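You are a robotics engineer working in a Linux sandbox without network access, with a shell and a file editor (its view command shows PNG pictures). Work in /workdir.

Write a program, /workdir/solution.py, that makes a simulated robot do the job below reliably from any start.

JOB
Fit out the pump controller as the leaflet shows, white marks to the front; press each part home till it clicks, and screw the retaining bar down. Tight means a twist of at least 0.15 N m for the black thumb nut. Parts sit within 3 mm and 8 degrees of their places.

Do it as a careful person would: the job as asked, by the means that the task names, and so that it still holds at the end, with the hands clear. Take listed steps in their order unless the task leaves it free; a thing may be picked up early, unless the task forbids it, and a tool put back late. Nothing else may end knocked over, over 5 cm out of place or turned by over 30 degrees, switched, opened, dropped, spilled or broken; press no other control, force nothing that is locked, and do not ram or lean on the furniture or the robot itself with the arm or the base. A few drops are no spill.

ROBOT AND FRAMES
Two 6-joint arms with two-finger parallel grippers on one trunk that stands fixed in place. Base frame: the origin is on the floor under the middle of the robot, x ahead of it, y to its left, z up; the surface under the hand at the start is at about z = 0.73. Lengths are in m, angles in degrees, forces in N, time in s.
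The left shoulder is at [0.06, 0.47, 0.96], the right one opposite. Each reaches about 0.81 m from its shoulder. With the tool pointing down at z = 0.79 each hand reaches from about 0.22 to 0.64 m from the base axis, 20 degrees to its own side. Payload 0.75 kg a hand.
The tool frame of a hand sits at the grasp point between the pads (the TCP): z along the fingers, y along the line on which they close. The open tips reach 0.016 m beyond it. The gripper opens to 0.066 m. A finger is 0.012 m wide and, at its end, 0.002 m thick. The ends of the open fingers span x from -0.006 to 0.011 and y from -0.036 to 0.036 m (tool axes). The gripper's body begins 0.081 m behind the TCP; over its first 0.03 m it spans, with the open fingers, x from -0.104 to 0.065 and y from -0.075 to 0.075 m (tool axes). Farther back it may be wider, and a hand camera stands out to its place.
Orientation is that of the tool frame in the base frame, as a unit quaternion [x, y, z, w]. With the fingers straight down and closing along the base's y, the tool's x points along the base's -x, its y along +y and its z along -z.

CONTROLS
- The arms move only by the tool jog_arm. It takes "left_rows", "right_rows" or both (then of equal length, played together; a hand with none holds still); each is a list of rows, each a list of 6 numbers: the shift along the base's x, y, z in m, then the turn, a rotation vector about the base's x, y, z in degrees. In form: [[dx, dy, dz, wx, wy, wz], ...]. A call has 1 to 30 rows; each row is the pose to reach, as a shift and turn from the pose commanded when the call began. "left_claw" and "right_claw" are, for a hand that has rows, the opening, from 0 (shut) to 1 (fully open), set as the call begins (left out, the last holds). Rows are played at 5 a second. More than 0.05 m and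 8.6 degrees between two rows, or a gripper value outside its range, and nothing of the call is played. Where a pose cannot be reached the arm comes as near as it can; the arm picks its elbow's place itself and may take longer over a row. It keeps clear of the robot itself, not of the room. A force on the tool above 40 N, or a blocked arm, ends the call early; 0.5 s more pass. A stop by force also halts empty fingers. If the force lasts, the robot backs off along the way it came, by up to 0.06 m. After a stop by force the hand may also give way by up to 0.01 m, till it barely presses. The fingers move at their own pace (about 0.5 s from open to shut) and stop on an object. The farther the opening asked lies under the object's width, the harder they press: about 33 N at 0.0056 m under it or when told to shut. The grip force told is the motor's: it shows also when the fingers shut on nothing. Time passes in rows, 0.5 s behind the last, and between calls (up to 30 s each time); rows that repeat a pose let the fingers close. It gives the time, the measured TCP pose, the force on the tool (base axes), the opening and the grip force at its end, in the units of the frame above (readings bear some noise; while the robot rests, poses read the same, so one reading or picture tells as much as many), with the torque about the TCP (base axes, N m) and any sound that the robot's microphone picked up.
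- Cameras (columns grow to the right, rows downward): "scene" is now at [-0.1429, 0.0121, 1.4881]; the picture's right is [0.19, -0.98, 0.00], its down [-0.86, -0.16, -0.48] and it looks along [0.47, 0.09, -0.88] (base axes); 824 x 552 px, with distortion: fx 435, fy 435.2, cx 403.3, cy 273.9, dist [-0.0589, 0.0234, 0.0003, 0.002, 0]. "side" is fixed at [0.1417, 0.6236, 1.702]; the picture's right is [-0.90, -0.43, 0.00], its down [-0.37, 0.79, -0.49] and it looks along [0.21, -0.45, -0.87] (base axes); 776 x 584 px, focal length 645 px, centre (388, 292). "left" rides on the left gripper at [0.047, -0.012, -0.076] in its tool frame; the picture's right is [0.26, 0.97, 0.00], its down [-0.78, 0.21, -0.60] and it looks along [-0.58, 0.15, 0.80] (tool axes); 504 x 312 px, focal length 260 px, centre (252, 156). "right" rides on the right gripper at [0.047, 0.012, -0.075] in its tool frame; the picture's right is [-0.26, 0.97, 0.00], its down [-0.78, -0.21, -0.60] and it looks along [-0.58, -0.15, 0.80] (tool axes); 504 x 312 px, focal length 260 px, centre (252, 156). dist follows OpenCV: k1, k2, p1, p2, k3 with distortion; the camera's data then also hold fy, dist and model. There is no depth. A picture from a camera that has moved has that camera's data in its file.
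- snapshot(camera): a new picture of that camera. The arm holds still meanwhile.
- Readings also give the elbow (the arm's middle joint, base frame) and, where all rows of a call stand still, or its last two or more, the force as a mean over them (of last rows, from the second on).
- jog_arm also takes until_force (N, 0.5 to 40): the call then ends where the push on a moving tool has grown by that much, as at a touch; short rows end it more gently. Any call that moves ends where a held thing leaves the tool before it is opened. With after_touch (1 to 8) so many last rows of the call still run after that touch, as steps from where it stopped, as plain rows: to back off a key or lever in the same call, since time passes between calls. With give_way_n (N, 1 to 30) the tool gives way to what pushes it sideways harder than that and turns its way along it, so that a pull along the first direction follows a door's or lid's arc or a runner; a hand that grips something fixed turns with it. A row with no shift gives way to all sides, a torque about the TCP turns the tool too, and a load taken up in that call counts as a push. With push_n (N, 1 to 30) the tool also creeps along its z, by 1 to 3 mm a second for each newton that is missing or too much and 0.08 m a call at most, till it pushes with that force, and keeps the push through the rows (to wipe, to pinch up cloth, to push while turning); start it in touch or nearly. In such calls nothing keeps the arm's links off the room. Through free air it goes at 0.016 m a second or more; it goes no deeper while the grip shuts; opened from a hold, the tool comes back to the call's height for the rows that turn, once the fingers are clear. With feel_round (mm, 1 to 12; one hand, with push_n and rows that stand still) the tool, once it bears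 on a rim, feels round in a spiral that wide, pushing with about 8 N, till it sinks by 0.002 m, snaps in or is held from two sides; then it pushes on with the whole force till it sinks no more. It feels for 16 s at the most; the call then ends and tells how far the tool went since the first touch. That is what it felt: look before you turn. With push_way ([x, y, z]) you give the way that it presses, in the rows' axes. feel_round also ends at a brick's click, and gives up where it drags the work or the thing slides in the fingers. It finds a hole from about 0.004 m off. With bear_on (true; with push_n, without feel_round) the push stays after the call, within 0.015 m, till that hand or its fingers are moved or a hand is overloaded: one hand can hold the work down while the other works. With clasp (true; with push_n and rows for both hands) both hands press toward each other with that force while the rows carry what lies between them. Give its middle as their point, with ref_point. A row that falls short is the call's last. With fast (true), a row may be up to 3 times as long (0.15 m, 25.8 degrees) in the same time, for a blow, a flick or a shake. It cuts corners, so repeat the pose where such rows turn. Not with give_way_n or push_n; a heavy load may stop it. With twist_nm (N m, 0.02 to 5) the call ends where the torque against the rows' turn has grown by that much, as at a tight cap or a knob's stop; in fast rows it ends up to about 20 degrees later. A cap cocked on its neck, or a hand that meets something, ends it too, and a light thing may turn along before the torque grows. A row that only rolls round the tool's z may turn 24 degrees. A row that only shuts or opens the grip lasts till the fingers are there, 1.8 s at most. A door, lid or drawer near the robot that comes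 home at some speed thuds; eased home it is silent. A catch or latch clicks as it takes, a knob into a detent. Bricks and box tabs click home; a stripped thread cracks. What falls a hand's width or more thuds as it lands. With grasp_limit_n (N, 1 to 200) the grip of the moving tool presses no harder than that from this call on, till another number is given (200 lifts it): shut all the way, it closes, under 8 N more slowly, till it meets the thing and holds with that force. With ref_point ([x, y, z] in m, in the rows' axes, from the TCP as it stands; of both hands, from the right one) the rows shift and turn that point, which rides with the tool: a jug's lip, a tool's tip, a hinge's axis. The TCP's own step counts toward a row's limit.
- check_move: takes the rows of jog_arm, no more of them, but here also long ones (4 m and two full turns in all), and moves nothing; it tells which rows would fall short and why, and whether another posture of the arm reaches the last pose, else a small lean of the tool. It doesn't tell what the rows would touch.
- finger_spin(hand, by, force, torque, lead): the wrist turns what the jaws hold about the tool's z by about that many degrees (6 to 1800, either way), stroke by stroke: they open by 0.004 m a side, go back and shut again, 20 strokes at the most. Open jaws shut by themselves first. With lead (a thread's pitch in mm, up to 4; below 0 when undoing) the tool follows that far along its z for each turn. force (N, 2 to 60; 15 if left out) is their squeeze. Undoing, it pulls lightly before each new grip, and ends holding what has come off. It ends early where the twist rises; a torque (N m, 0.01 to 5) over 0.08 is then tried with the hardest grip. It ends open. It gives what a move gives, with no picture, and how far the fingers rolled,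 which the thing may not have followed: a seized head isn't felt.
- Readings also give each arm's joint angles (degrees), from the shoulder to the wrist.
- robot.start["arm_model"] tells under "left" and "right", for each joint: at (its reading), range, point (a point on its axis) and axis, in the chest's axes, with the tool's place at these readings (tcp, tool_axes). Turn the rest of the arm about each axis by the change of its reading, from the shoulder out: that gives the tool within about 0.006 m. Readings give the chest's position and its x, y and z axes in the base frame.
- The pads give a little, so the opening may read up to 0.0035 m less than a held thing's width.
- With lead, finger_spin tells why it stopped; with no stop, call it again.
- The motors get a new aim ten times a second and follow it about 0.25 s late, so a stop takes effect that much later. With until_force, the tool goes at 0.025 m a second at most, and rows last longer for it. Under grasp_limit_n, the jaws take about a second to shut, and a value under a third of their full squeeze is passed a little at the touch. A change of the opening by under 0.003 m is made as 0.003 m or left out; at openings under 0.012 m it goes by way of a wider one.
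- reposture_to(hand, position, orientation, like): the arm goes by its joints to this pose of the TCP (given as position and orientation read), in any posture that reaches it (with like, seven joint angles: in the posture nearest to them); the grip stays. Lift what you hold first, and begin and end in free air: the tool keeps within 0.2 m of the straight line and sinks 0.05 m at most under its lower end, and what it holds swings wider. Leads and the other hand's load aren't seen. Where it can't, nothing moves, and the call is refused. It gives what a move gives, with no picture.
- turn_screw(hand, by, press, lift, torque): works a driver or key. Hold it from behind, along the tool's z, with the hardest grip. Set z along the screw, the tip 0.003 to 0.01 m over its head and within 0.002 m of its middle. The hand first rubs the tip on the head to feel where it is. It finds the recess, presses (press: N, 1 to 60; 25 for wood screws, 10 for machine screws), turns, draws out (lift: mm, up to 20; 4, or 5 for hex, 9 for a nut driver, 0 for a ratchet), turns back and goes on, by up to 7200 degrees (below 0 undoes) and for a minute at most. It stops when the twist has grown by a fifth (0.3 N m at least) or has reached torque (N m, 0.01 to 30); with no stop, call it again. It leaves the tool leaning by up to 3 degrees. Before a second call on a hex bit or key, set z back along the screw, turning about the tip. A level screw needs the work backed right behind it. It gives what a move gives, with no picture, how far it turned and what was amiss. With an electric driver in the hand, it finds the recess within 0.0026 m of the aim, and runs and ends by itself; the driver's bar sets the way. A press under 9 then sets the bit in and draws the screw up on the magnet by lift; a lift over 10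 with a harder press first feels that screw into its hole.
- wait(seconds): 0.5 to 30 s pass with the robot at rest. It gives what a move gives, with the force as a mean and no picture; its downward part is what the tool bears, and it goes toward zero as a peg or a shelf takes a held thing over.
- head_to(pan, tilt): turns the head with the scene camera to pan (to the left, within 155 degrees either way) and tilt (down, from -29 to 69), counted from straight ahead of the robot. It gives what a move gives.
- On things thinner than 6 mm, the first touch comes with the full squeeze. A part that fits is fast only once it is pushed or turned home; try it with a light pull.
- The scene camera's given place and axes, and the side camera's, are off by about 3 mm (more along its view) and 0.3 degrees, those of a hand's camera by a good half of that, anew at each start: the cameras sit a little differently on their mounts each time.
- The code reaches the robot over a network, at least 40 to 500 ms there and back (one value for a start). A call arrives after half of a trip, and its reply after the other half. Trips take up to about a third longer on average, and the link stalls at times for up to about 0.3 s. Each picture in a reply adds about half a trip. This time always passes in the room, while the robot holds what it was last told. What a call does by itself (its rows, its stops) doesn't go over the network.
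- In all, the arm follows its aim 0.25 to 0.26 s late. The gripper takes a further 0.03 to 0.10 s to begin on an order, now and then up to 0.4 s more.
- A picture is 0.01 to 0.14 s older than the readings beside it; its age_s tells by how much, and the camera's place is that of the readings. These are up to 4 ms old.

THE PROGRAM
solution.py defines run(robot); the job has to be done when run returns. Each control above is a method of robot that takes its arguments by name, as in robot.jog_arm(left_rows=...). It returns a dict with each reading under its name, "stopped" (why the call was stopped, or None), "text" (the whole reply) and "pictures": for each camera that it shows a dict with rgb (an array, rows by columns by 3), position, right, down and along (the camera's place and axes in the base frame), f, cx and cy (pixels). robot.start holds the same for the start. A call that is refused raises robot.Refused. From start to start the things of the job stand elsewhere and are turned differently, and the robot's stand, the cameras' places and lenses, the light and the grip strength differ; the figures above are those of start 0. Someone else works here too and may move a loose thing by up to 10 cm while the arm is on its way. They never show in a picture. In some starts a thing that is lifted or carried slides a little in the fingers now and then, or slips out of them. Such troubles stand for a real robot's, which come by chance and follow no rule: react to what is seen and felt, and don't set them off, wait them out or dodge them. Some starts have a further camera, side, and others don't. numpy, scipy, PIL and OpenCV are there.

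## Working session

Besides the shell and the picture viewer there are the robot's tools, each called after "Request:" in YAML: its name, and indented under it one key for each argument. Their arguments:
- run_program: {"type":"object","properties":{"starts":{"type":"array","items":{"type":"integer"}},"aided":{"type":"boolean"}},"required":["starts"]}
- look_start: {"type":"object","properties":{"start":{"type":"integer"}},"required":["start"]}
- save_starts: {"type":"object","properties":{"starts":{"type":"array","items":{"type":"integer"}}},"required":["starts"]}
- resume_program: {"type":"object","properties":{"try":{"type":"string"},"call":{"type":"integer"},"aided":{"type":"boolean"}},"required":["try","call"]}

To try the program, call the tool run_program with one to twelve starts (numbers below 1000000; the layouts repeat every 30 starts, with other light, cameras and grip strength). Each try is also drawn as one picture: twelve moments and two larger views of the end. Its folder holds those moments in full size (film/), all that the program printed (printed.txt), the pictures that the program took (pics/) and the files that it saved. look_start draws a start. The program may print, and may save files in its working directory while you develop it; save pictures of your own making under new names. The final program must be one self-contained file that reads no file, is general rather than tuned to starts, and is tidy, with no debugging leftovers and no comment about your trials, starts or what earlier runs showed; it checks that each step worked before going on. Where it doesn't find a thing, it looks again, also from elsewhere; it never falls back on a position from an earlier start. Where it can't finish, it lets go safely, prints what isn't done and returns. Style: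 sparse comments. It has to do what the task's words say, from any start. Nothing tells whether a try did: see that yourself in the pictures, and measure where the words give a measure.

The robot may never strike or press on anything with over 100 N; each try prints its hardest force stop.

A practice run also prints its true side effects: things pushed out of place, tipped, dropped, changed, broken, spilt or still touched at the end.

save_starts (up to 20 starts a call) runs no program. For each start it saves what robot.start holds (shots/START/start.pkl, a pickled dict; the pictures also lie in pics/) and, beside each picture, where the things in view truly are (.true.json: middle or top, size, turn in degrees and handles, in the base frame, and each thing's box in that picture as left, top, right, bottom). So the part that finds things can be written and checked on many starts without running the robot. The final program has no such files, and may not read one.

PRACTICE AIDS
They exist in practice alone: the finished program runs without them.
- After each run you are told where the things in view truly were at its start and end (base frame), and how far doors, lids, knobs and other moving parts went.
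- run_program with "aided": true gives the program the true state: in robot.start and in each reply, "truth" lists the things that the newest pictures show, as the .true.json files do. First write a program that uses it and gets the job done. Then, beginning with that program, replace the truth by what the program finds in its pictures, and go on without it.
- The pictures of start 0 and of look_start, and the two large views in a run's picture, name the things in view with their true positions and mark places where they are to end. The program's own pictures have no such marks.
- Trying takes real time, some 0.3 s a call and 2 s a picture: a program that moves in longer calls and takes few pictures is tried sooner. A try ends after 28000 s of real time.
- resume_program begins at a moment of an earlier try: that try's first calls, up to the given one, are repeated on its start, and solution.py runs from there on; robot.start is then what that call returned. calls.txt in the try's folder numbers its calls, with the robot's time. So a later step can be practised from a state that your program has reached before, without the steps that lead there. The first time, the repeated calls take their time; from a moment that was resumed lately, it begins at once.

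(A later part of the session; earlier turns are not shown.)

View /workdir/v/a.png

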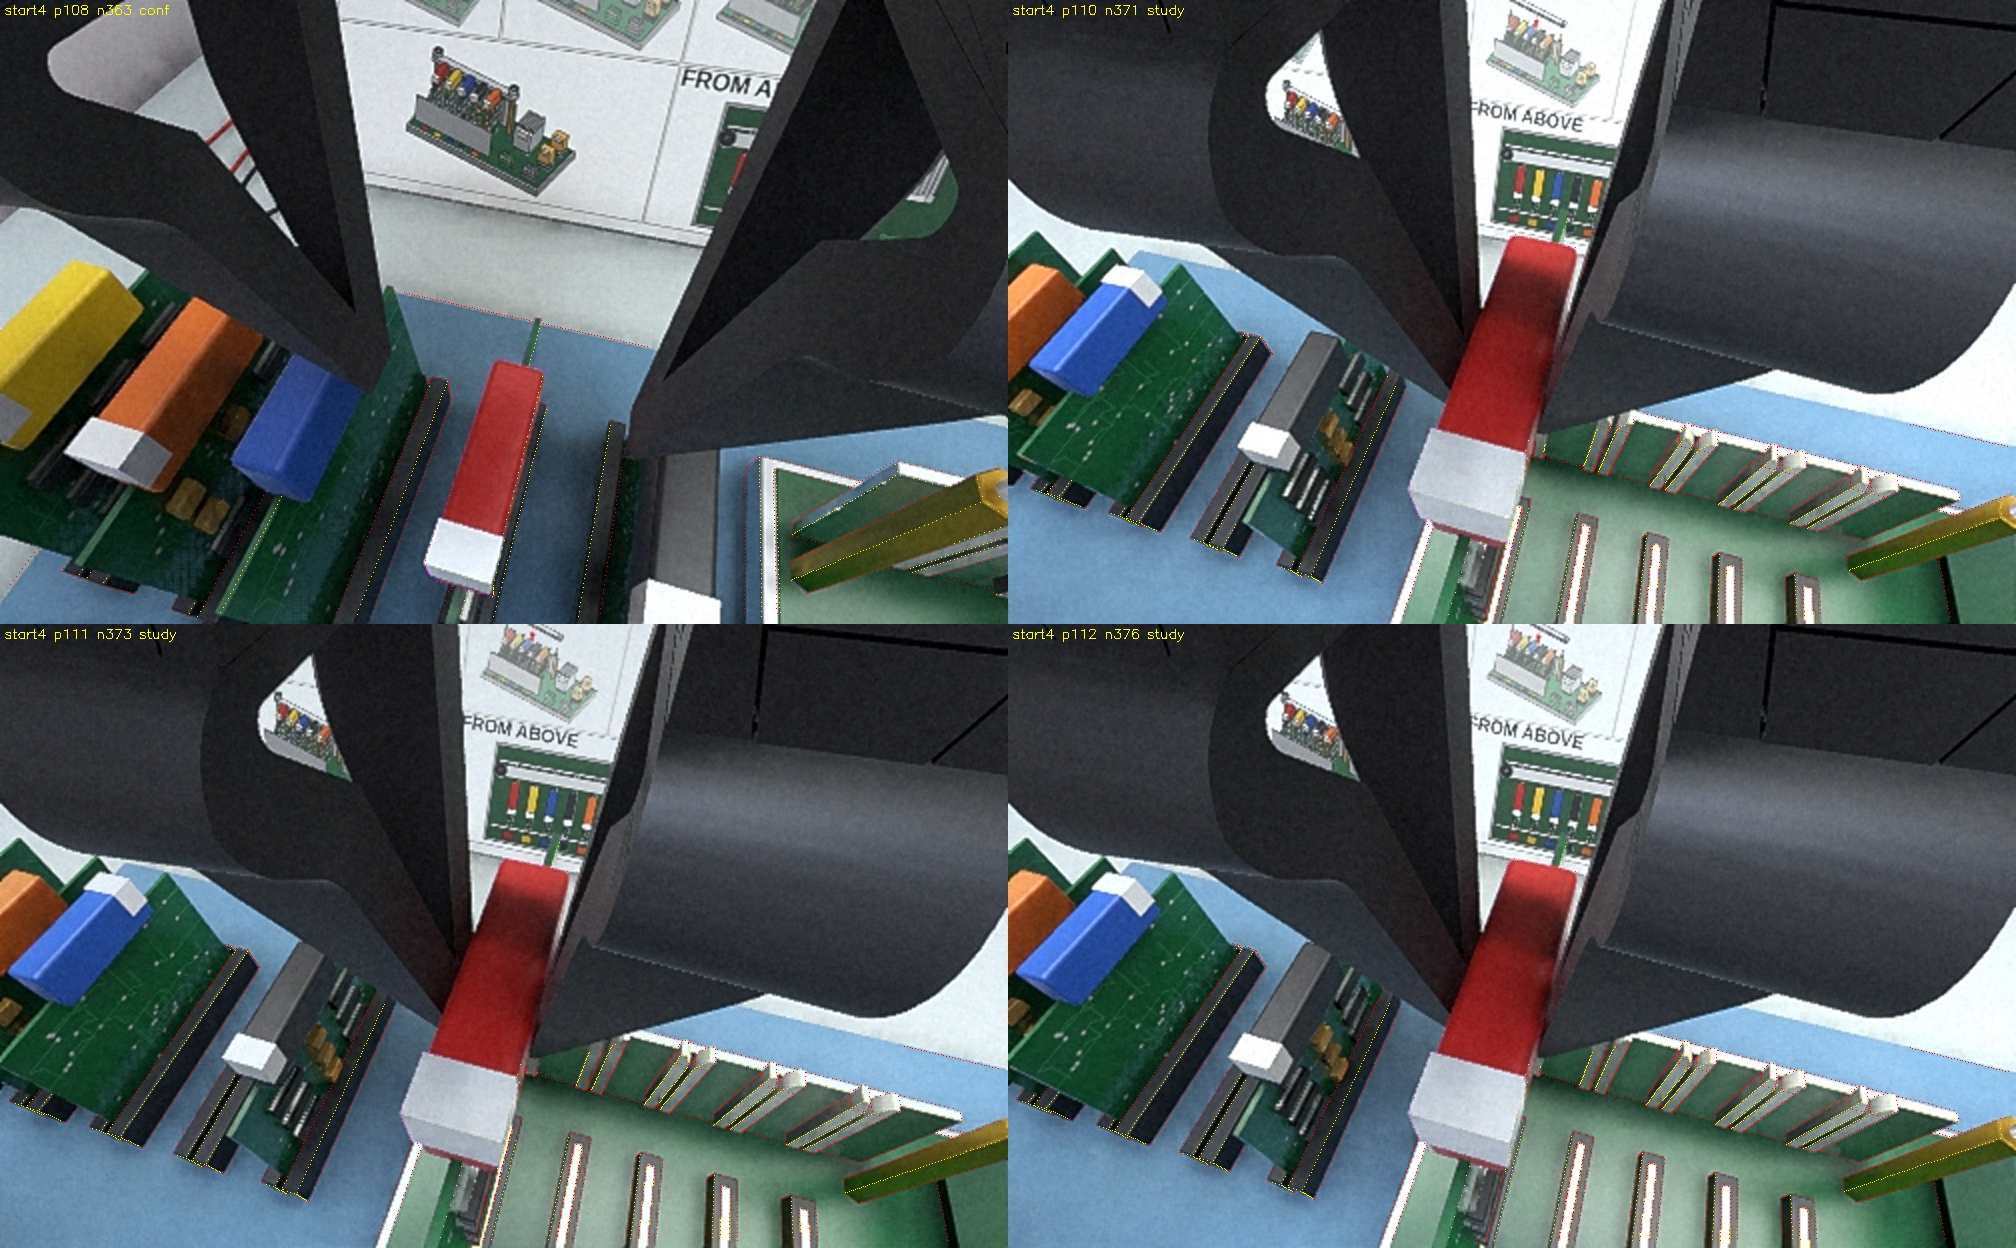

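```bash
cd /workdir && wc -l src/* && cat src/kin.py src/solids.py
```

```text
    1 src/ORDER
  314 src/arm.py
  180 src/base.py
  158 src/find.py
  133 src/fit.py
  143 src/kin.py
   98 src/parts.py
   44 src/place.py
   83 src/plan.py
  286 src/solids.py
   69 src/work.py
 1509 total
import contextlib
import functools
import itertools

import numpy as np
import cv2
from scipy.optimize import linear_sum_assignment
from scipy.spatial import ConvexHull
from scipy.spatial.transform import Rotation

X, Y, Z = np.eye(3)
HANDS = ('left', 'right')
MM, DEG = .001, np.pi / 180
rng = np.random.default_rng(1)


class Trouble(Exception):
    """A step did not work."""


class Lost(Exception):
    """The thing has left the fingers."""


# Poses are 4 x 4 matrices, twists a shift and a rotation vector; most helpers also take stacks of them.

def norm(v):
    return np.linalg.norm(v, axis=-1)


def unit(v):
    return np.asarray(v, float) / norm(v)[..., None]


def skew(v):
    return np.cross(np.eye(3), np.asarray(v, float)[..., None, :])


def pose(p=(0, 0, 0), R=np.eye(3)):
    p, R = np.asarray(p, float), np.asarray(R, float)
    T = np.zeros(np.broadcast_shapes(p.shape[:-1], R.shape[:-2]) + (4, 4))
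    T[..., :3, :3], T[..., :3, 3], T[..., 3, 3] = R, p, 1
    return T


def screw(twist):
    twist = np.asarray(twist, float)
    W, a = skew(twist[..., 3:]), norm(twist[..., 3:])[..., None, None] + 1e-5
    b, c = (1 - np.cos(a)) / a ** 2, (a - np.sin(a)) / a ** 3
    return pose(((np.eye(3) + b * W + c * W @ W) @ twist[..., :3, None])[..., 0], np.eye(3) + np.sin(a) / a * W + b * W @ W)


def unscrew(T):
    w = Rotation.from_matrix(T[:3, :3]).as_rotvec()
    return np.r_[np.linalg.solve(screw(np.c_[np.eye(3), [w] * 3])[:, :3, 3].T, T[:3, 3]), w]


def rot(axis, deg):
    W, a = skew(unit(axis)), np.radians(deg)[..., None, None]
    return np.eye(3) + np.sin(a) * W + (1 - np.cos(a)) * W @ W


def inv(M):
    return np.linalg.inv(M)


def apply(T, points):
    points = np.asarray(points, float)
    return points @ np.swapaxes(T[..., :3, :3], -1, -2) + (T[..., None, :3, 3] if points.ndim > 1 else T[..., :3, 3])


def shifted(T, d):
    return pose(T[..., :3, 3] + d, T[..., :3, :3])


def adjoint(T):
    R = T[:3, :3]
    return np.block([[R, skew(T[:3, 3]) @ R], [np.zeros((3, 3)), R]])


def carried(T, spread):
    """A covariance of twists in T's own axes, in the axes that T is given in."""
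    return adjoint(T) @ spread @ adjoint(T).T


def doubt(shift, turn):
    """The covariance of a twist from its deviations in mm and degrees."""
    return np.diag(np.r_[np.ones(3) * shift * MM, np.ones(3) * turn * DEG] ** 2)


def turn_between(A, B):
    return Rotation.from_matrix(B[..., :3, :3] @ np.swapaxes(A[..., :3, :3], -1, -2)).as_rotvec()


def gap_between(A, B):
    """Distance in mm and angle in degrees."""
    return norm(B[..., :3, 3] - A[..., :3, 3]) / MM, norm(turn_between(A, B)) / DEG


def between(A, B, share):
    turned = screw(np.multiply.outer(share, np.r_[0, 0, 0, turn_between(A, B)]))[..., :3, :3] @ A[:3, :3]
    return pose(A[:3, 3] + np.multiply.outer(share, B[:3, 3] - A[:3, 3]), turned)


def grid(*axes):
    return [a.ravel() for a in np.meshgrid(*axes, indexing='ij')]


DOWN = np.diag([-1., 1, -1])
SHOULDER = {'left': np.array([.06, .47, .96]), 'right': np.array([.06, -.47, .96])}
SIGN = {'left': np.array([-1, 1, 1, -1, 1, -1]), 'right': np.ones(6)}
UPPER, FORE, HAND, CRANK = .3059, .3, .2, 11.31
LOWEST, HIGHEST = np.array([[-150, -98, 26, -168, 10, -168], [150, 66, 172, 168, 120, 168]]) * DEG
FLANGE = np.array([[0., 0, 1], [0, 1, 0], [-1, 0, 0]])


def chain(hand, q):
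    """Joint points, joint axes and tool pose in the base frame."""
    d = np.moveaxis(q, -1, 0) / DEG
    R1 = rot(Z, d[0])
    elbow = SHOULDER[hand] + R1 @ rot(Y, d[1] + CRANK) @ Z * UPPER
    R3 = R1 @ rot(Y, d[1] + d[2] - 90)
    wrist = elbow + R3 @ X * FORE
    R5 = R3 @ rot(X, d[3]) @ rot(Y, d[4])
    points = np.stack(np.broadcast_arrays(SHOULDER[hand], SHOULDER[hand], elbow, wrist, wrist, wrist), -2)
    axes = np.stack([R1 @ Z, R1 @ Y, R1 @ Y, R3 @ X, R5 @ Y, R5 @ X], -2)
    return points, axes, pose(wrist + R5 @ X * HAND, R5 @ rot(X, d[5]) @ FLANGE)


def solve(hand, T):
    """Joint angles for a tool pose in the base frame; out of reach, the elbow is stretched."""
    w = T[..., :3, 3] - HAND * T[..., :3, 2] - SHOULDER[hand]
    yaw = np.arctan2(w[..., 1], w[..., 0])
    bend = np.arccos(np.clip((norm(w) ** 2 - UPPER ** 2 - FORE ** 2) / (2 * UPPER * FORE), -1, 1))
    lean = np.arctan2(norm(w[..., :2]), w[..., 2]) - np.arctan2(FORE * np.sin(bend), UPPER + FORE * np.cos(bend))
    M = np.swapaxes(rot(Z, yaw / DEG) @ rot(Y, (lean + bend) / DEG - 90), -1, -2) @ T[..., :3, :3] @ FLANGE.T
    return np.stack([yaw, lean - CRANK * DEG, bend + CRANK * DEG, np.arctan2(M[..., 1, 0], -M[..., 2, 0]),
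                     np.arccos(np.clip(M[..., 0, 0], -1, 1)), np.arctan2(M[..., 0, 1], M[..., 0, 2])], -1)


def jacobian(hand, q):
    points, axes, T = chain(hand, q)
    return np.vstack([np.cross(axes, T[:3, 3] - points).T, axes.T])


class Solid:
    """The convex hull of some corners (mm); weight tells how much its edges count in a fit."""

    def __init__(self, corners, colour, weight=1.):
        self.corners, self.colour, self.weight = np.asarray(corners, float), np.array(colour, float), weight
        hull = ConvexHull(self.corners)
        faces = hull.equations * [1, 1, 1, -1]
        kind = (faces[:, :3] @ faces[:, :3].T > .9999).argmax(1)
        self.planes = faces[np.unique(kind)]
        self.edges = [np.delete(s, k) for i, s in enumerate(hull.simplices) for k, j in enumerate(hull.neighbors[i])
                      if j > i and kind[i] != kind[j]]


def prism(outline, z0, z1, colour, weight=1.):
    return Solid([(x, y, z) for z in (z0, z1) for x, y in outline], colour, weight)


def oblong(x0, x1, y0, y1):
    return [(x0, y0), (x1, y0), (x1, y1), (x0, y1)]


def box(x0, x1, y0, y1, z0, z1, colour, weight=1.):
    return prism(oblong(x0, x1, y0, y1), z0, z1, colour, weight)


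def disc(x, y, r, n):
    a = np.arange(n) * 2 * np.pi / n
    return np.c_[x + r * np.cos(a), y + r * np.sin(a)]


def ring(outer, inner, z0, z1, colour, weight=1.):
    return [prism([outer[i - 1], outer[i], inner[i], inner[i - 1]], z0, z1, colour, weight) for i in range(len(outer))]


class Model:
    """Solids given in mm, kept in m, with points along their edges."""

    def __init__(self, solids, spacing=1.5):
        self.solids = solids
        most = max(len(s.planes) for s in solids)
        self.planes = np.array([np.vstack([s.planes] + [s.planes[:1]] * (most - len(s.planes))) for s in solids]) * [1, 1, 1, .001]
        self.low = np.array([s.corners.min(0) for s in solids]) / 1000
        self.high = np.array([s.corners.max(0) for s in solids]) / 1000
        self.colours = np.array([s.colour for s in solids])
        self.corners = np.vstack([s.corners for s in solids]) / 1000
        first = np.cumsum([0] + [len(s.corners) for s in solids])
        rows = []
        for k, s in enumerate(solids):
            for a, b in s.edges if s.weight else ():
                n = int(np.linalg.norm(s.corners[a] - s.corners[b]) / spacing)
                rows += [(a + first[k], b + first[k], (i + .5) / n, s.weight, k) for i in range(n)]
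        rows = np.array(rows).reshape(-1, 5)
        self.ends, self.along, self.weights, self.owner = rows[:, :2].astype(int), rows[:, 2], rows[:, 3], rows[:, 4].astype(int)
        a, b = self.corners[self.ends[:, 0]], self.corners[self.ends[:, 1]]
        self.points, self.tangents = a + (b - a) * self.along[:, None], unit(b - a)

    def cast(self, origin, rays):
        """Distance, solid and face normal of the first thing each ray meets."""
        depth, which, normal = np.full(len(rays), np.inf), np.full(len(rays), -1), np.zeros((len(rays), 3))
        step = 1 / np.where(np.abs(rays) < 1e-9, 1e-9, rays).astype('f4')
        near, far = np.float32(0), np.float32(np.inf)
        for k in range(3):
            a = np.outer(step[:, k], (self.low[:, k] - origin[k]).astype('f4'))
            b = np.outer(step[:, k], (self.high[:, k] - origin[k]).astype('f4'))
            near, far = np.maximum(near, np.minimum(a, b)), np.minimum(far, np.maximum(a, b))
        i, j = np.nonzero(near <= far)
        rate = np.einsum('nfk,nk->nf', self.planes[j, :, :3], rays[i])
        rate[np.abs(rate) < 1e-12] = 1e-12
        t = (self.planes[..., 3] - self.planes[..., :3] @ origin)[j] / rate
        enter = np.where(rate < 0, t, -np.inf)
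        face, t0 = enter.argmax(1), enter.max(1)
        hit = np.flatnonzero((t0 < np.where(rate > 0, t, np.inf).min(1)) & (t0 > 0))
        hit = hit[np.argsort(-t0[hit])]
        depth[i[hit]], which[i[hit]], normal[i[hit]] = t0[hit], j[hit], self.planes[j[hit], face[hit], :3]
        return depth, which, normal

    def distance(self, points, within):
        """A lower bound of each point's distance to the model, below zero inside it."""
        p = points.reshape(-1, 3)
        d = np.full(len(p), within)
        x, y, z = np.ascontiguousarray(p.T)
        for k in np.flatnonzero(np.all((self.low < p.max(0) + within) & (self.high > p.min(0) - within), 1)):
            low, high = self.low[k] - within, self.high[k] + within
            i = np.flatnonzero((z < high[2]) & (y > low[1]) & (y < high[1]) & (x > low[0]) & (x < high[0]))
            d[i] = np.minimum(d[i], (self.planes[k, :, :3] @ p[i].T - self.planes[k, :, 3:]).max(0))
        return d.reshape(points.shape[:-1])

    def skin(self, spacing):
        """Points about this far apart (mm) on the model's surface."""
        points = [self.corners]
        for s in self.solids:
            for a, b, c in s.corners[ConvexHull(s.corners).simplices]:
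                n = int(max(norm(a - b), norm(b - c), norm(c - a)) / spacing * 2) + 1
                u, v = grid(np.arange(n + 1), np.arange(n + 1))
                points.append((a + np.outer(u, b - a) / n + np.outer(v, c - a) / n)[u + v <= n] * MM)
        points = np.vstack(points)
        points = points[self.distance(points, MM) > -.1 * MM]
        outermost = points[np.argsort(-norm(points - points.mean(0)))]
        return outermost[np.unique(np.floor(outermost / (spacing * MM)), axis=0, return_index=True)[1]]


class Picture:
    def __init__(self, data):
        self.rgb = np.asarray(data['rgb'])[..., :3]
        self.told = pose(data['position'], Rotation.from_matrix(np.array([data['right'], data['down'], data['along']]).T).as_matrix())
        self.f = np.array([data['f'], data.get('fy', data['f'])])
        self.centre = np.array([data['cx'], data['cy']]) - .5
        self.dist = np.asarray(data.get('dist', np.zeros(5)), float)
        self.size = np.array(self.rgb.shape[1::-1])
        self.tone = cv2.GaussianBlur(np.sqrt(self.rgb.astype('f4') + 6) * 16, (0, 0), .6)
        self.hidden = np.zeros(self.rgb.shape[:2], bool)
        self.blurs = {}

    def blurred(self, width):
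        if width not in self.blurs:
            self.blurs[width] = cv2.GaussianBlur(self.tone, (0, 0), width)
        return self.blurs[width]

    def cover(self, model, T, margin):
        """The pixels that a model takes up, widened by a margin."""
        mask = np.zeros(self.rgb.shape[:2], 'u1')
        for s in model.solids:
            px = np.clip(self.pixels(apply(T, s.corners * MM)), -2e4, 2e4)
            cv2.fillConvexPoly(mask, cv2.convexHull(np.rint(px * 16).astype('i4')), 1, shift=4)
        return cv2.dilate(mask, cv2.getStructuringElement(cv2.MORPH_ELLIPSE, (2 * margin + 1,) * 2)) > 0

    def warp(self, u):
        k1, k2, p1, p2, k3 = self.dist
        x, y = u[..., 0], u[..., 1]
        r = np.minimum(x * x + y * y, 2.5)
        g = 1 + r * (k1 + r * (k2 + r * k3))
        return np.stack([x * g + 2 * p1 * x * y + p2 * (r + 2 * x * x), y * g + p1 * (r + 2 * y * y) + 2 * p2 * x * y], -1)

    def pixels(self, q):
        """Pixels of points given in the camera's own axes."""
        u = q[..., :2] / np.maximum(q[..., 2:], 1e-4)
        return (self.warp(u) if self.dist.any() else u) * self.f + self.centre

    def rays(self, px):
        goal = u = (np.asarray(px, float) - self.centre) / self.f
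        for _ in range(8 * int(self.dist.any())):
            u = u + goal - self.warp(u)
        return unit(np.concatenate([u, np.ones_like(u[..., :1])], -1))

    def shows(self, px, margin=2):
        inside = np.all((px > margin) & (px < self.size - 1 - margin), -1)
        at = np.clip(np.rint(px), 0, self.size - 1).astype(int)
        return inside & ~self.hidden[at[..., 1], at[..., 0]]

    def sample(self, px, image=None):
        image = self.tone if image is None else image
        flat = np.asarray(px, 'f4').reshape(-1, 2)
        rows = np.vstack([flat, np.zeros((-len(flat) % 256 or 256, 2), 'f4')]).reshape(-1, 256, 2)
        got = cv2.remap(image, rows, None, cv2.INTER_LINEAR, borderMode=cv2.BORDER_REPLICATE)
        return got.reshape(-1, *image.shape[2:])[:len(flat)].reshape(np.shape(px)[:-1] + image.shape[2:])


def trace(things, rays):
    """Casts camera rays at (model, pose in the camera) pairs: depth, colour, normal, thing."""
    depth, colour = np.full(len(rays), np.inf), np.full((len(rays), 3), np.nan)
    normal, thing = np.zeros((len(rays), 3)), np.full(len(rays), -1)
    for k, (model, T) in enumerate(things):
        d, which, n = model.cast(inv(T)[:3, 3], rays @ T[:3, :3])
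        m = d < depth
        depth[m], colour[m], normal[m], thing[m] = d[m], model.colours[which[m]], n[m] @ T[:3, :3].T, k
    return depth, colour, normal, thing


class Outline:
    """The visible edge points of the first of some things, with the colour step across each."""

    def __init__(self, pic, things, most=900):
        model, T = things[0]
        q = apply(T, model.points)
        px = pic.pixels(q)
        way = pic.pixels(q + model.tangents @ T[:3, :3].T * .001) - px
        length = norm(way)
        i = np.flatnonzero((q[:, 2] > .02) & pic.shows(px, 3) & (length > 1e-3))
        share = np.cumsum(length[i] * np.sqrt(model.weights[i]))
        if len(i) > 3 * most:
            i = i[np.unique(np.searchsorted(share, np.linspace(0, share[-1], 3 * most)))]
        across = way[i, ::-1] * [1, -1] / length[i, None]
        d, c, n, _ = (v.reshape(2, len(i), *v.shape[1:]) for v in trace(things, pic.rays(np.vstack([px[i] - .25 * across, px[i] + .25 * across]))))
        far = norm(q[i])
        slack = .0006 + far * .004
        seen = (d.min(0) > far - slack) & (d.min(0) < far + 2 * slack)
        step = np.sqrt(c[1] + 6) * 16 - np.sqrt(c[0] + 6) * 16
        same = norm(step) < 1
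        seen &= ~(same & (np.sum(n[0] * n[1], 1) > .8))
        self.index, self.px, self.across = i[seen], px[i][seen], across[seen]
        self.step, self.crease = np.nan_to_num(step[seen]), same[seen]
        self.points = model.points[self.index]
        self.weights = model.weights[self.index] * np.where(self.crease, .4, 1.)

    def response(self, slope):
        """How well colour slopes (points, ..., 3) suit the expected steps; hue counts more than brightness."""
        trust = np.clip((norm(self.step) - 25) / 50, 0, .9).reshape((-1,) + (1,) * (slope.ndim - 2))
        signed = np.einsum('n...c,nc->n...', slope, unit(self.step - .7 * self.step.mean(1, keepdims=True) + 1e-6))
        return trust * np.maximum(signed, 0) + (1 - trust) * norm(slope)

    def peaks(self, pic, span):
        """Offsets across each edge point at which the picture has an edge, and their strengths."""
        s = np.arange(-span - 1.5, span + 1.6, .5)
        at = self.px[:, None] + s[:, None] * self.across[:, None]
        v = pic.sample(at)
        r = self.response(v[:, 3:] - v[:, :-3]) * pic.shows(at[:, 3:], 0) * pic.shows(at[:, :-3], 0)
        a, b, c = r[:, :-2], r[:, 1:-1], r[:, 2:]
        top = (b > a) & (b >= c) & (b > 5)
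        offset = (s[3:] + s[:-3])[1:-1] / 2 + .25 * (a - c) / np.minimum(a - 2 * b + c, -1e-6) * top
        return offset, top * b ** 2 / (b ** 2 + 18 ** 2)


def pull(offset, strength, shift, width):
    """The offset that each edge point is drawn to, and how firmly."""
    w = strength ** 2 * np.exp(-.5 * ((offset - shift[:, None]) / width) ** 2)
    total = w.sum(1)
    return (w * offset).sum(1) / (total + 1e-9), total / (total + .15)


def edge_rates(pic, T, outline):
    """Change of each edge point's offset with a twist of the thing."""
    moved = pic.pixels(apply(T @ screw(np.eye(6) * 1e-5), outline.points)) - pic.pixels(apply(T, outline.points))
    return np.einsum('knc,nc->nk', moved, outline.across) / 1e-5


def search(pic, things, spread, keep=1):
    """Poses of the first thing, within a covariance, at which its edges roughly suit the picture."""
    T = things[0][1]
    edges = Outline(pic, things, most=110)
    if len(edges.px) < 12:
        return [T]
    root = np.linalg.cholesky(spread)
    J = edge_rates(pic, T, edges) @ root
    sizes, ways = np.linalg.eigh(J.T @ J / len(J))
    sizes = np.sqrt(np.maximum(sizes, 1e-6))
    best, reach = np.zeros((1, 6)), np.full(6, 1.2)
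    for blur in (4, 2.4, 1.4)[int(np.sum(sizes.max() < np.array([8, 3]))):]:
        count = int(np.clip(np.prod(1 + 2 * reach * sizes / blur) * 4, 200, 14000 if len(best) == 1 else 3000))
        u = np.repeat(best, count // len(best), 0)
        u = np.vstack([best, u + rng.normal(size=u.shape) * reach * np.clip(sizes / blur * 2, .3, 1)])
        score = []
        for some in np.array_split(u, len(u) // 1000 + 1):
            px = pic.pixels(apply(T @ screw(some @ (root @ ways).T), edges.points)).transpose(1, 0, 2)
            step = edges.across[:, None] * blur
            r = edges.response(pic.sample(px + step, pic.blurred(blur)) - pic.sample(px - step, pic.blurred(blur)))
            score.append(edges.weights @ np.where(pic.shows(px), r / (r + 25), .15) / edges.weights.sum())
        score, chosen = np.concatenate(score) - .002 * norm(u) ** 2, []
        for _ in range(keep if blur < 2 else 3 * keep):
            chosen.append(u[score.argmax()])
            score[norm((u - chosen[-1]) * sizes) < 1.5 * blur] -= 1
        best, reach = np.array(chosen), np.minimum(reach, blur / sizes * .7)
    return list(T @ screw(best @ (root @ ways).T))


class Fit:
    """A thing's pose in a camera, drawn to the picture's edges from `start` and held by a guess and its covariance."""

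    def __init__(self, pic, things, spread, start=None, spans=(4, 2.5, 2), edges_of=Outline):
        model, guess = things[0]
        self.pose, self.score, self.length, self.knowledge = guess if start is None else start, 0, 0, np.zeros((6, 6))
        for span in spans:
            edges = edges_of(pic, [(model, self.pose)] + things[1:])
            if len(edges.px) < 12:
                self.score = 0
                break
            offset, strength = edges.peaks(pic, span)
            J, away, d = edge_rates(pic, self.pose, edges), unscrew(inv(guess) @ self.pose), np.zeros(6)
            self.length = len(np.unique(np.rint(edges.px / 4), axis=0)) * 3
            weights = edges.weights * min(self.length / 5, 150) / len(J)
            for width in np.geomspace(span / 1.5, max(.7, span / 4), 5):
                drawn, firm = pull(offset, strength, J @ d, width)
                self.knowledge, push = J.T @ (J * (firm * weights)[:, None]), J.T @ (firm * weights * drawn)
                d = np.linalg.solve(self.knowledge + inv(spread), push - np.linalg.solve(spread, away))
            self.pose = self.pose @ screw(d)
            self.score = pull(offset, strength, J @ d, .7)[1] @ weights / weights.sum()
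        away = unscrew(inv(guess) @ self.pose)
        self.surprise = away @ np.linalg.solve(spread, away)
        self.noise = inv(self.knowledge + inv(doubt(100, 30)))
        self.measured = self.pose @ screw(self.noise @ np.linalg.solve(spread, away))


def best_fit(pic, things, spread, keep=2):
    fits = [Fit(pic, things, spread, start) for start in search(pic, things, spread, keep) + [None]]
    return max(fits, key=lambda f: f.score - .002 * f.surprise)
```

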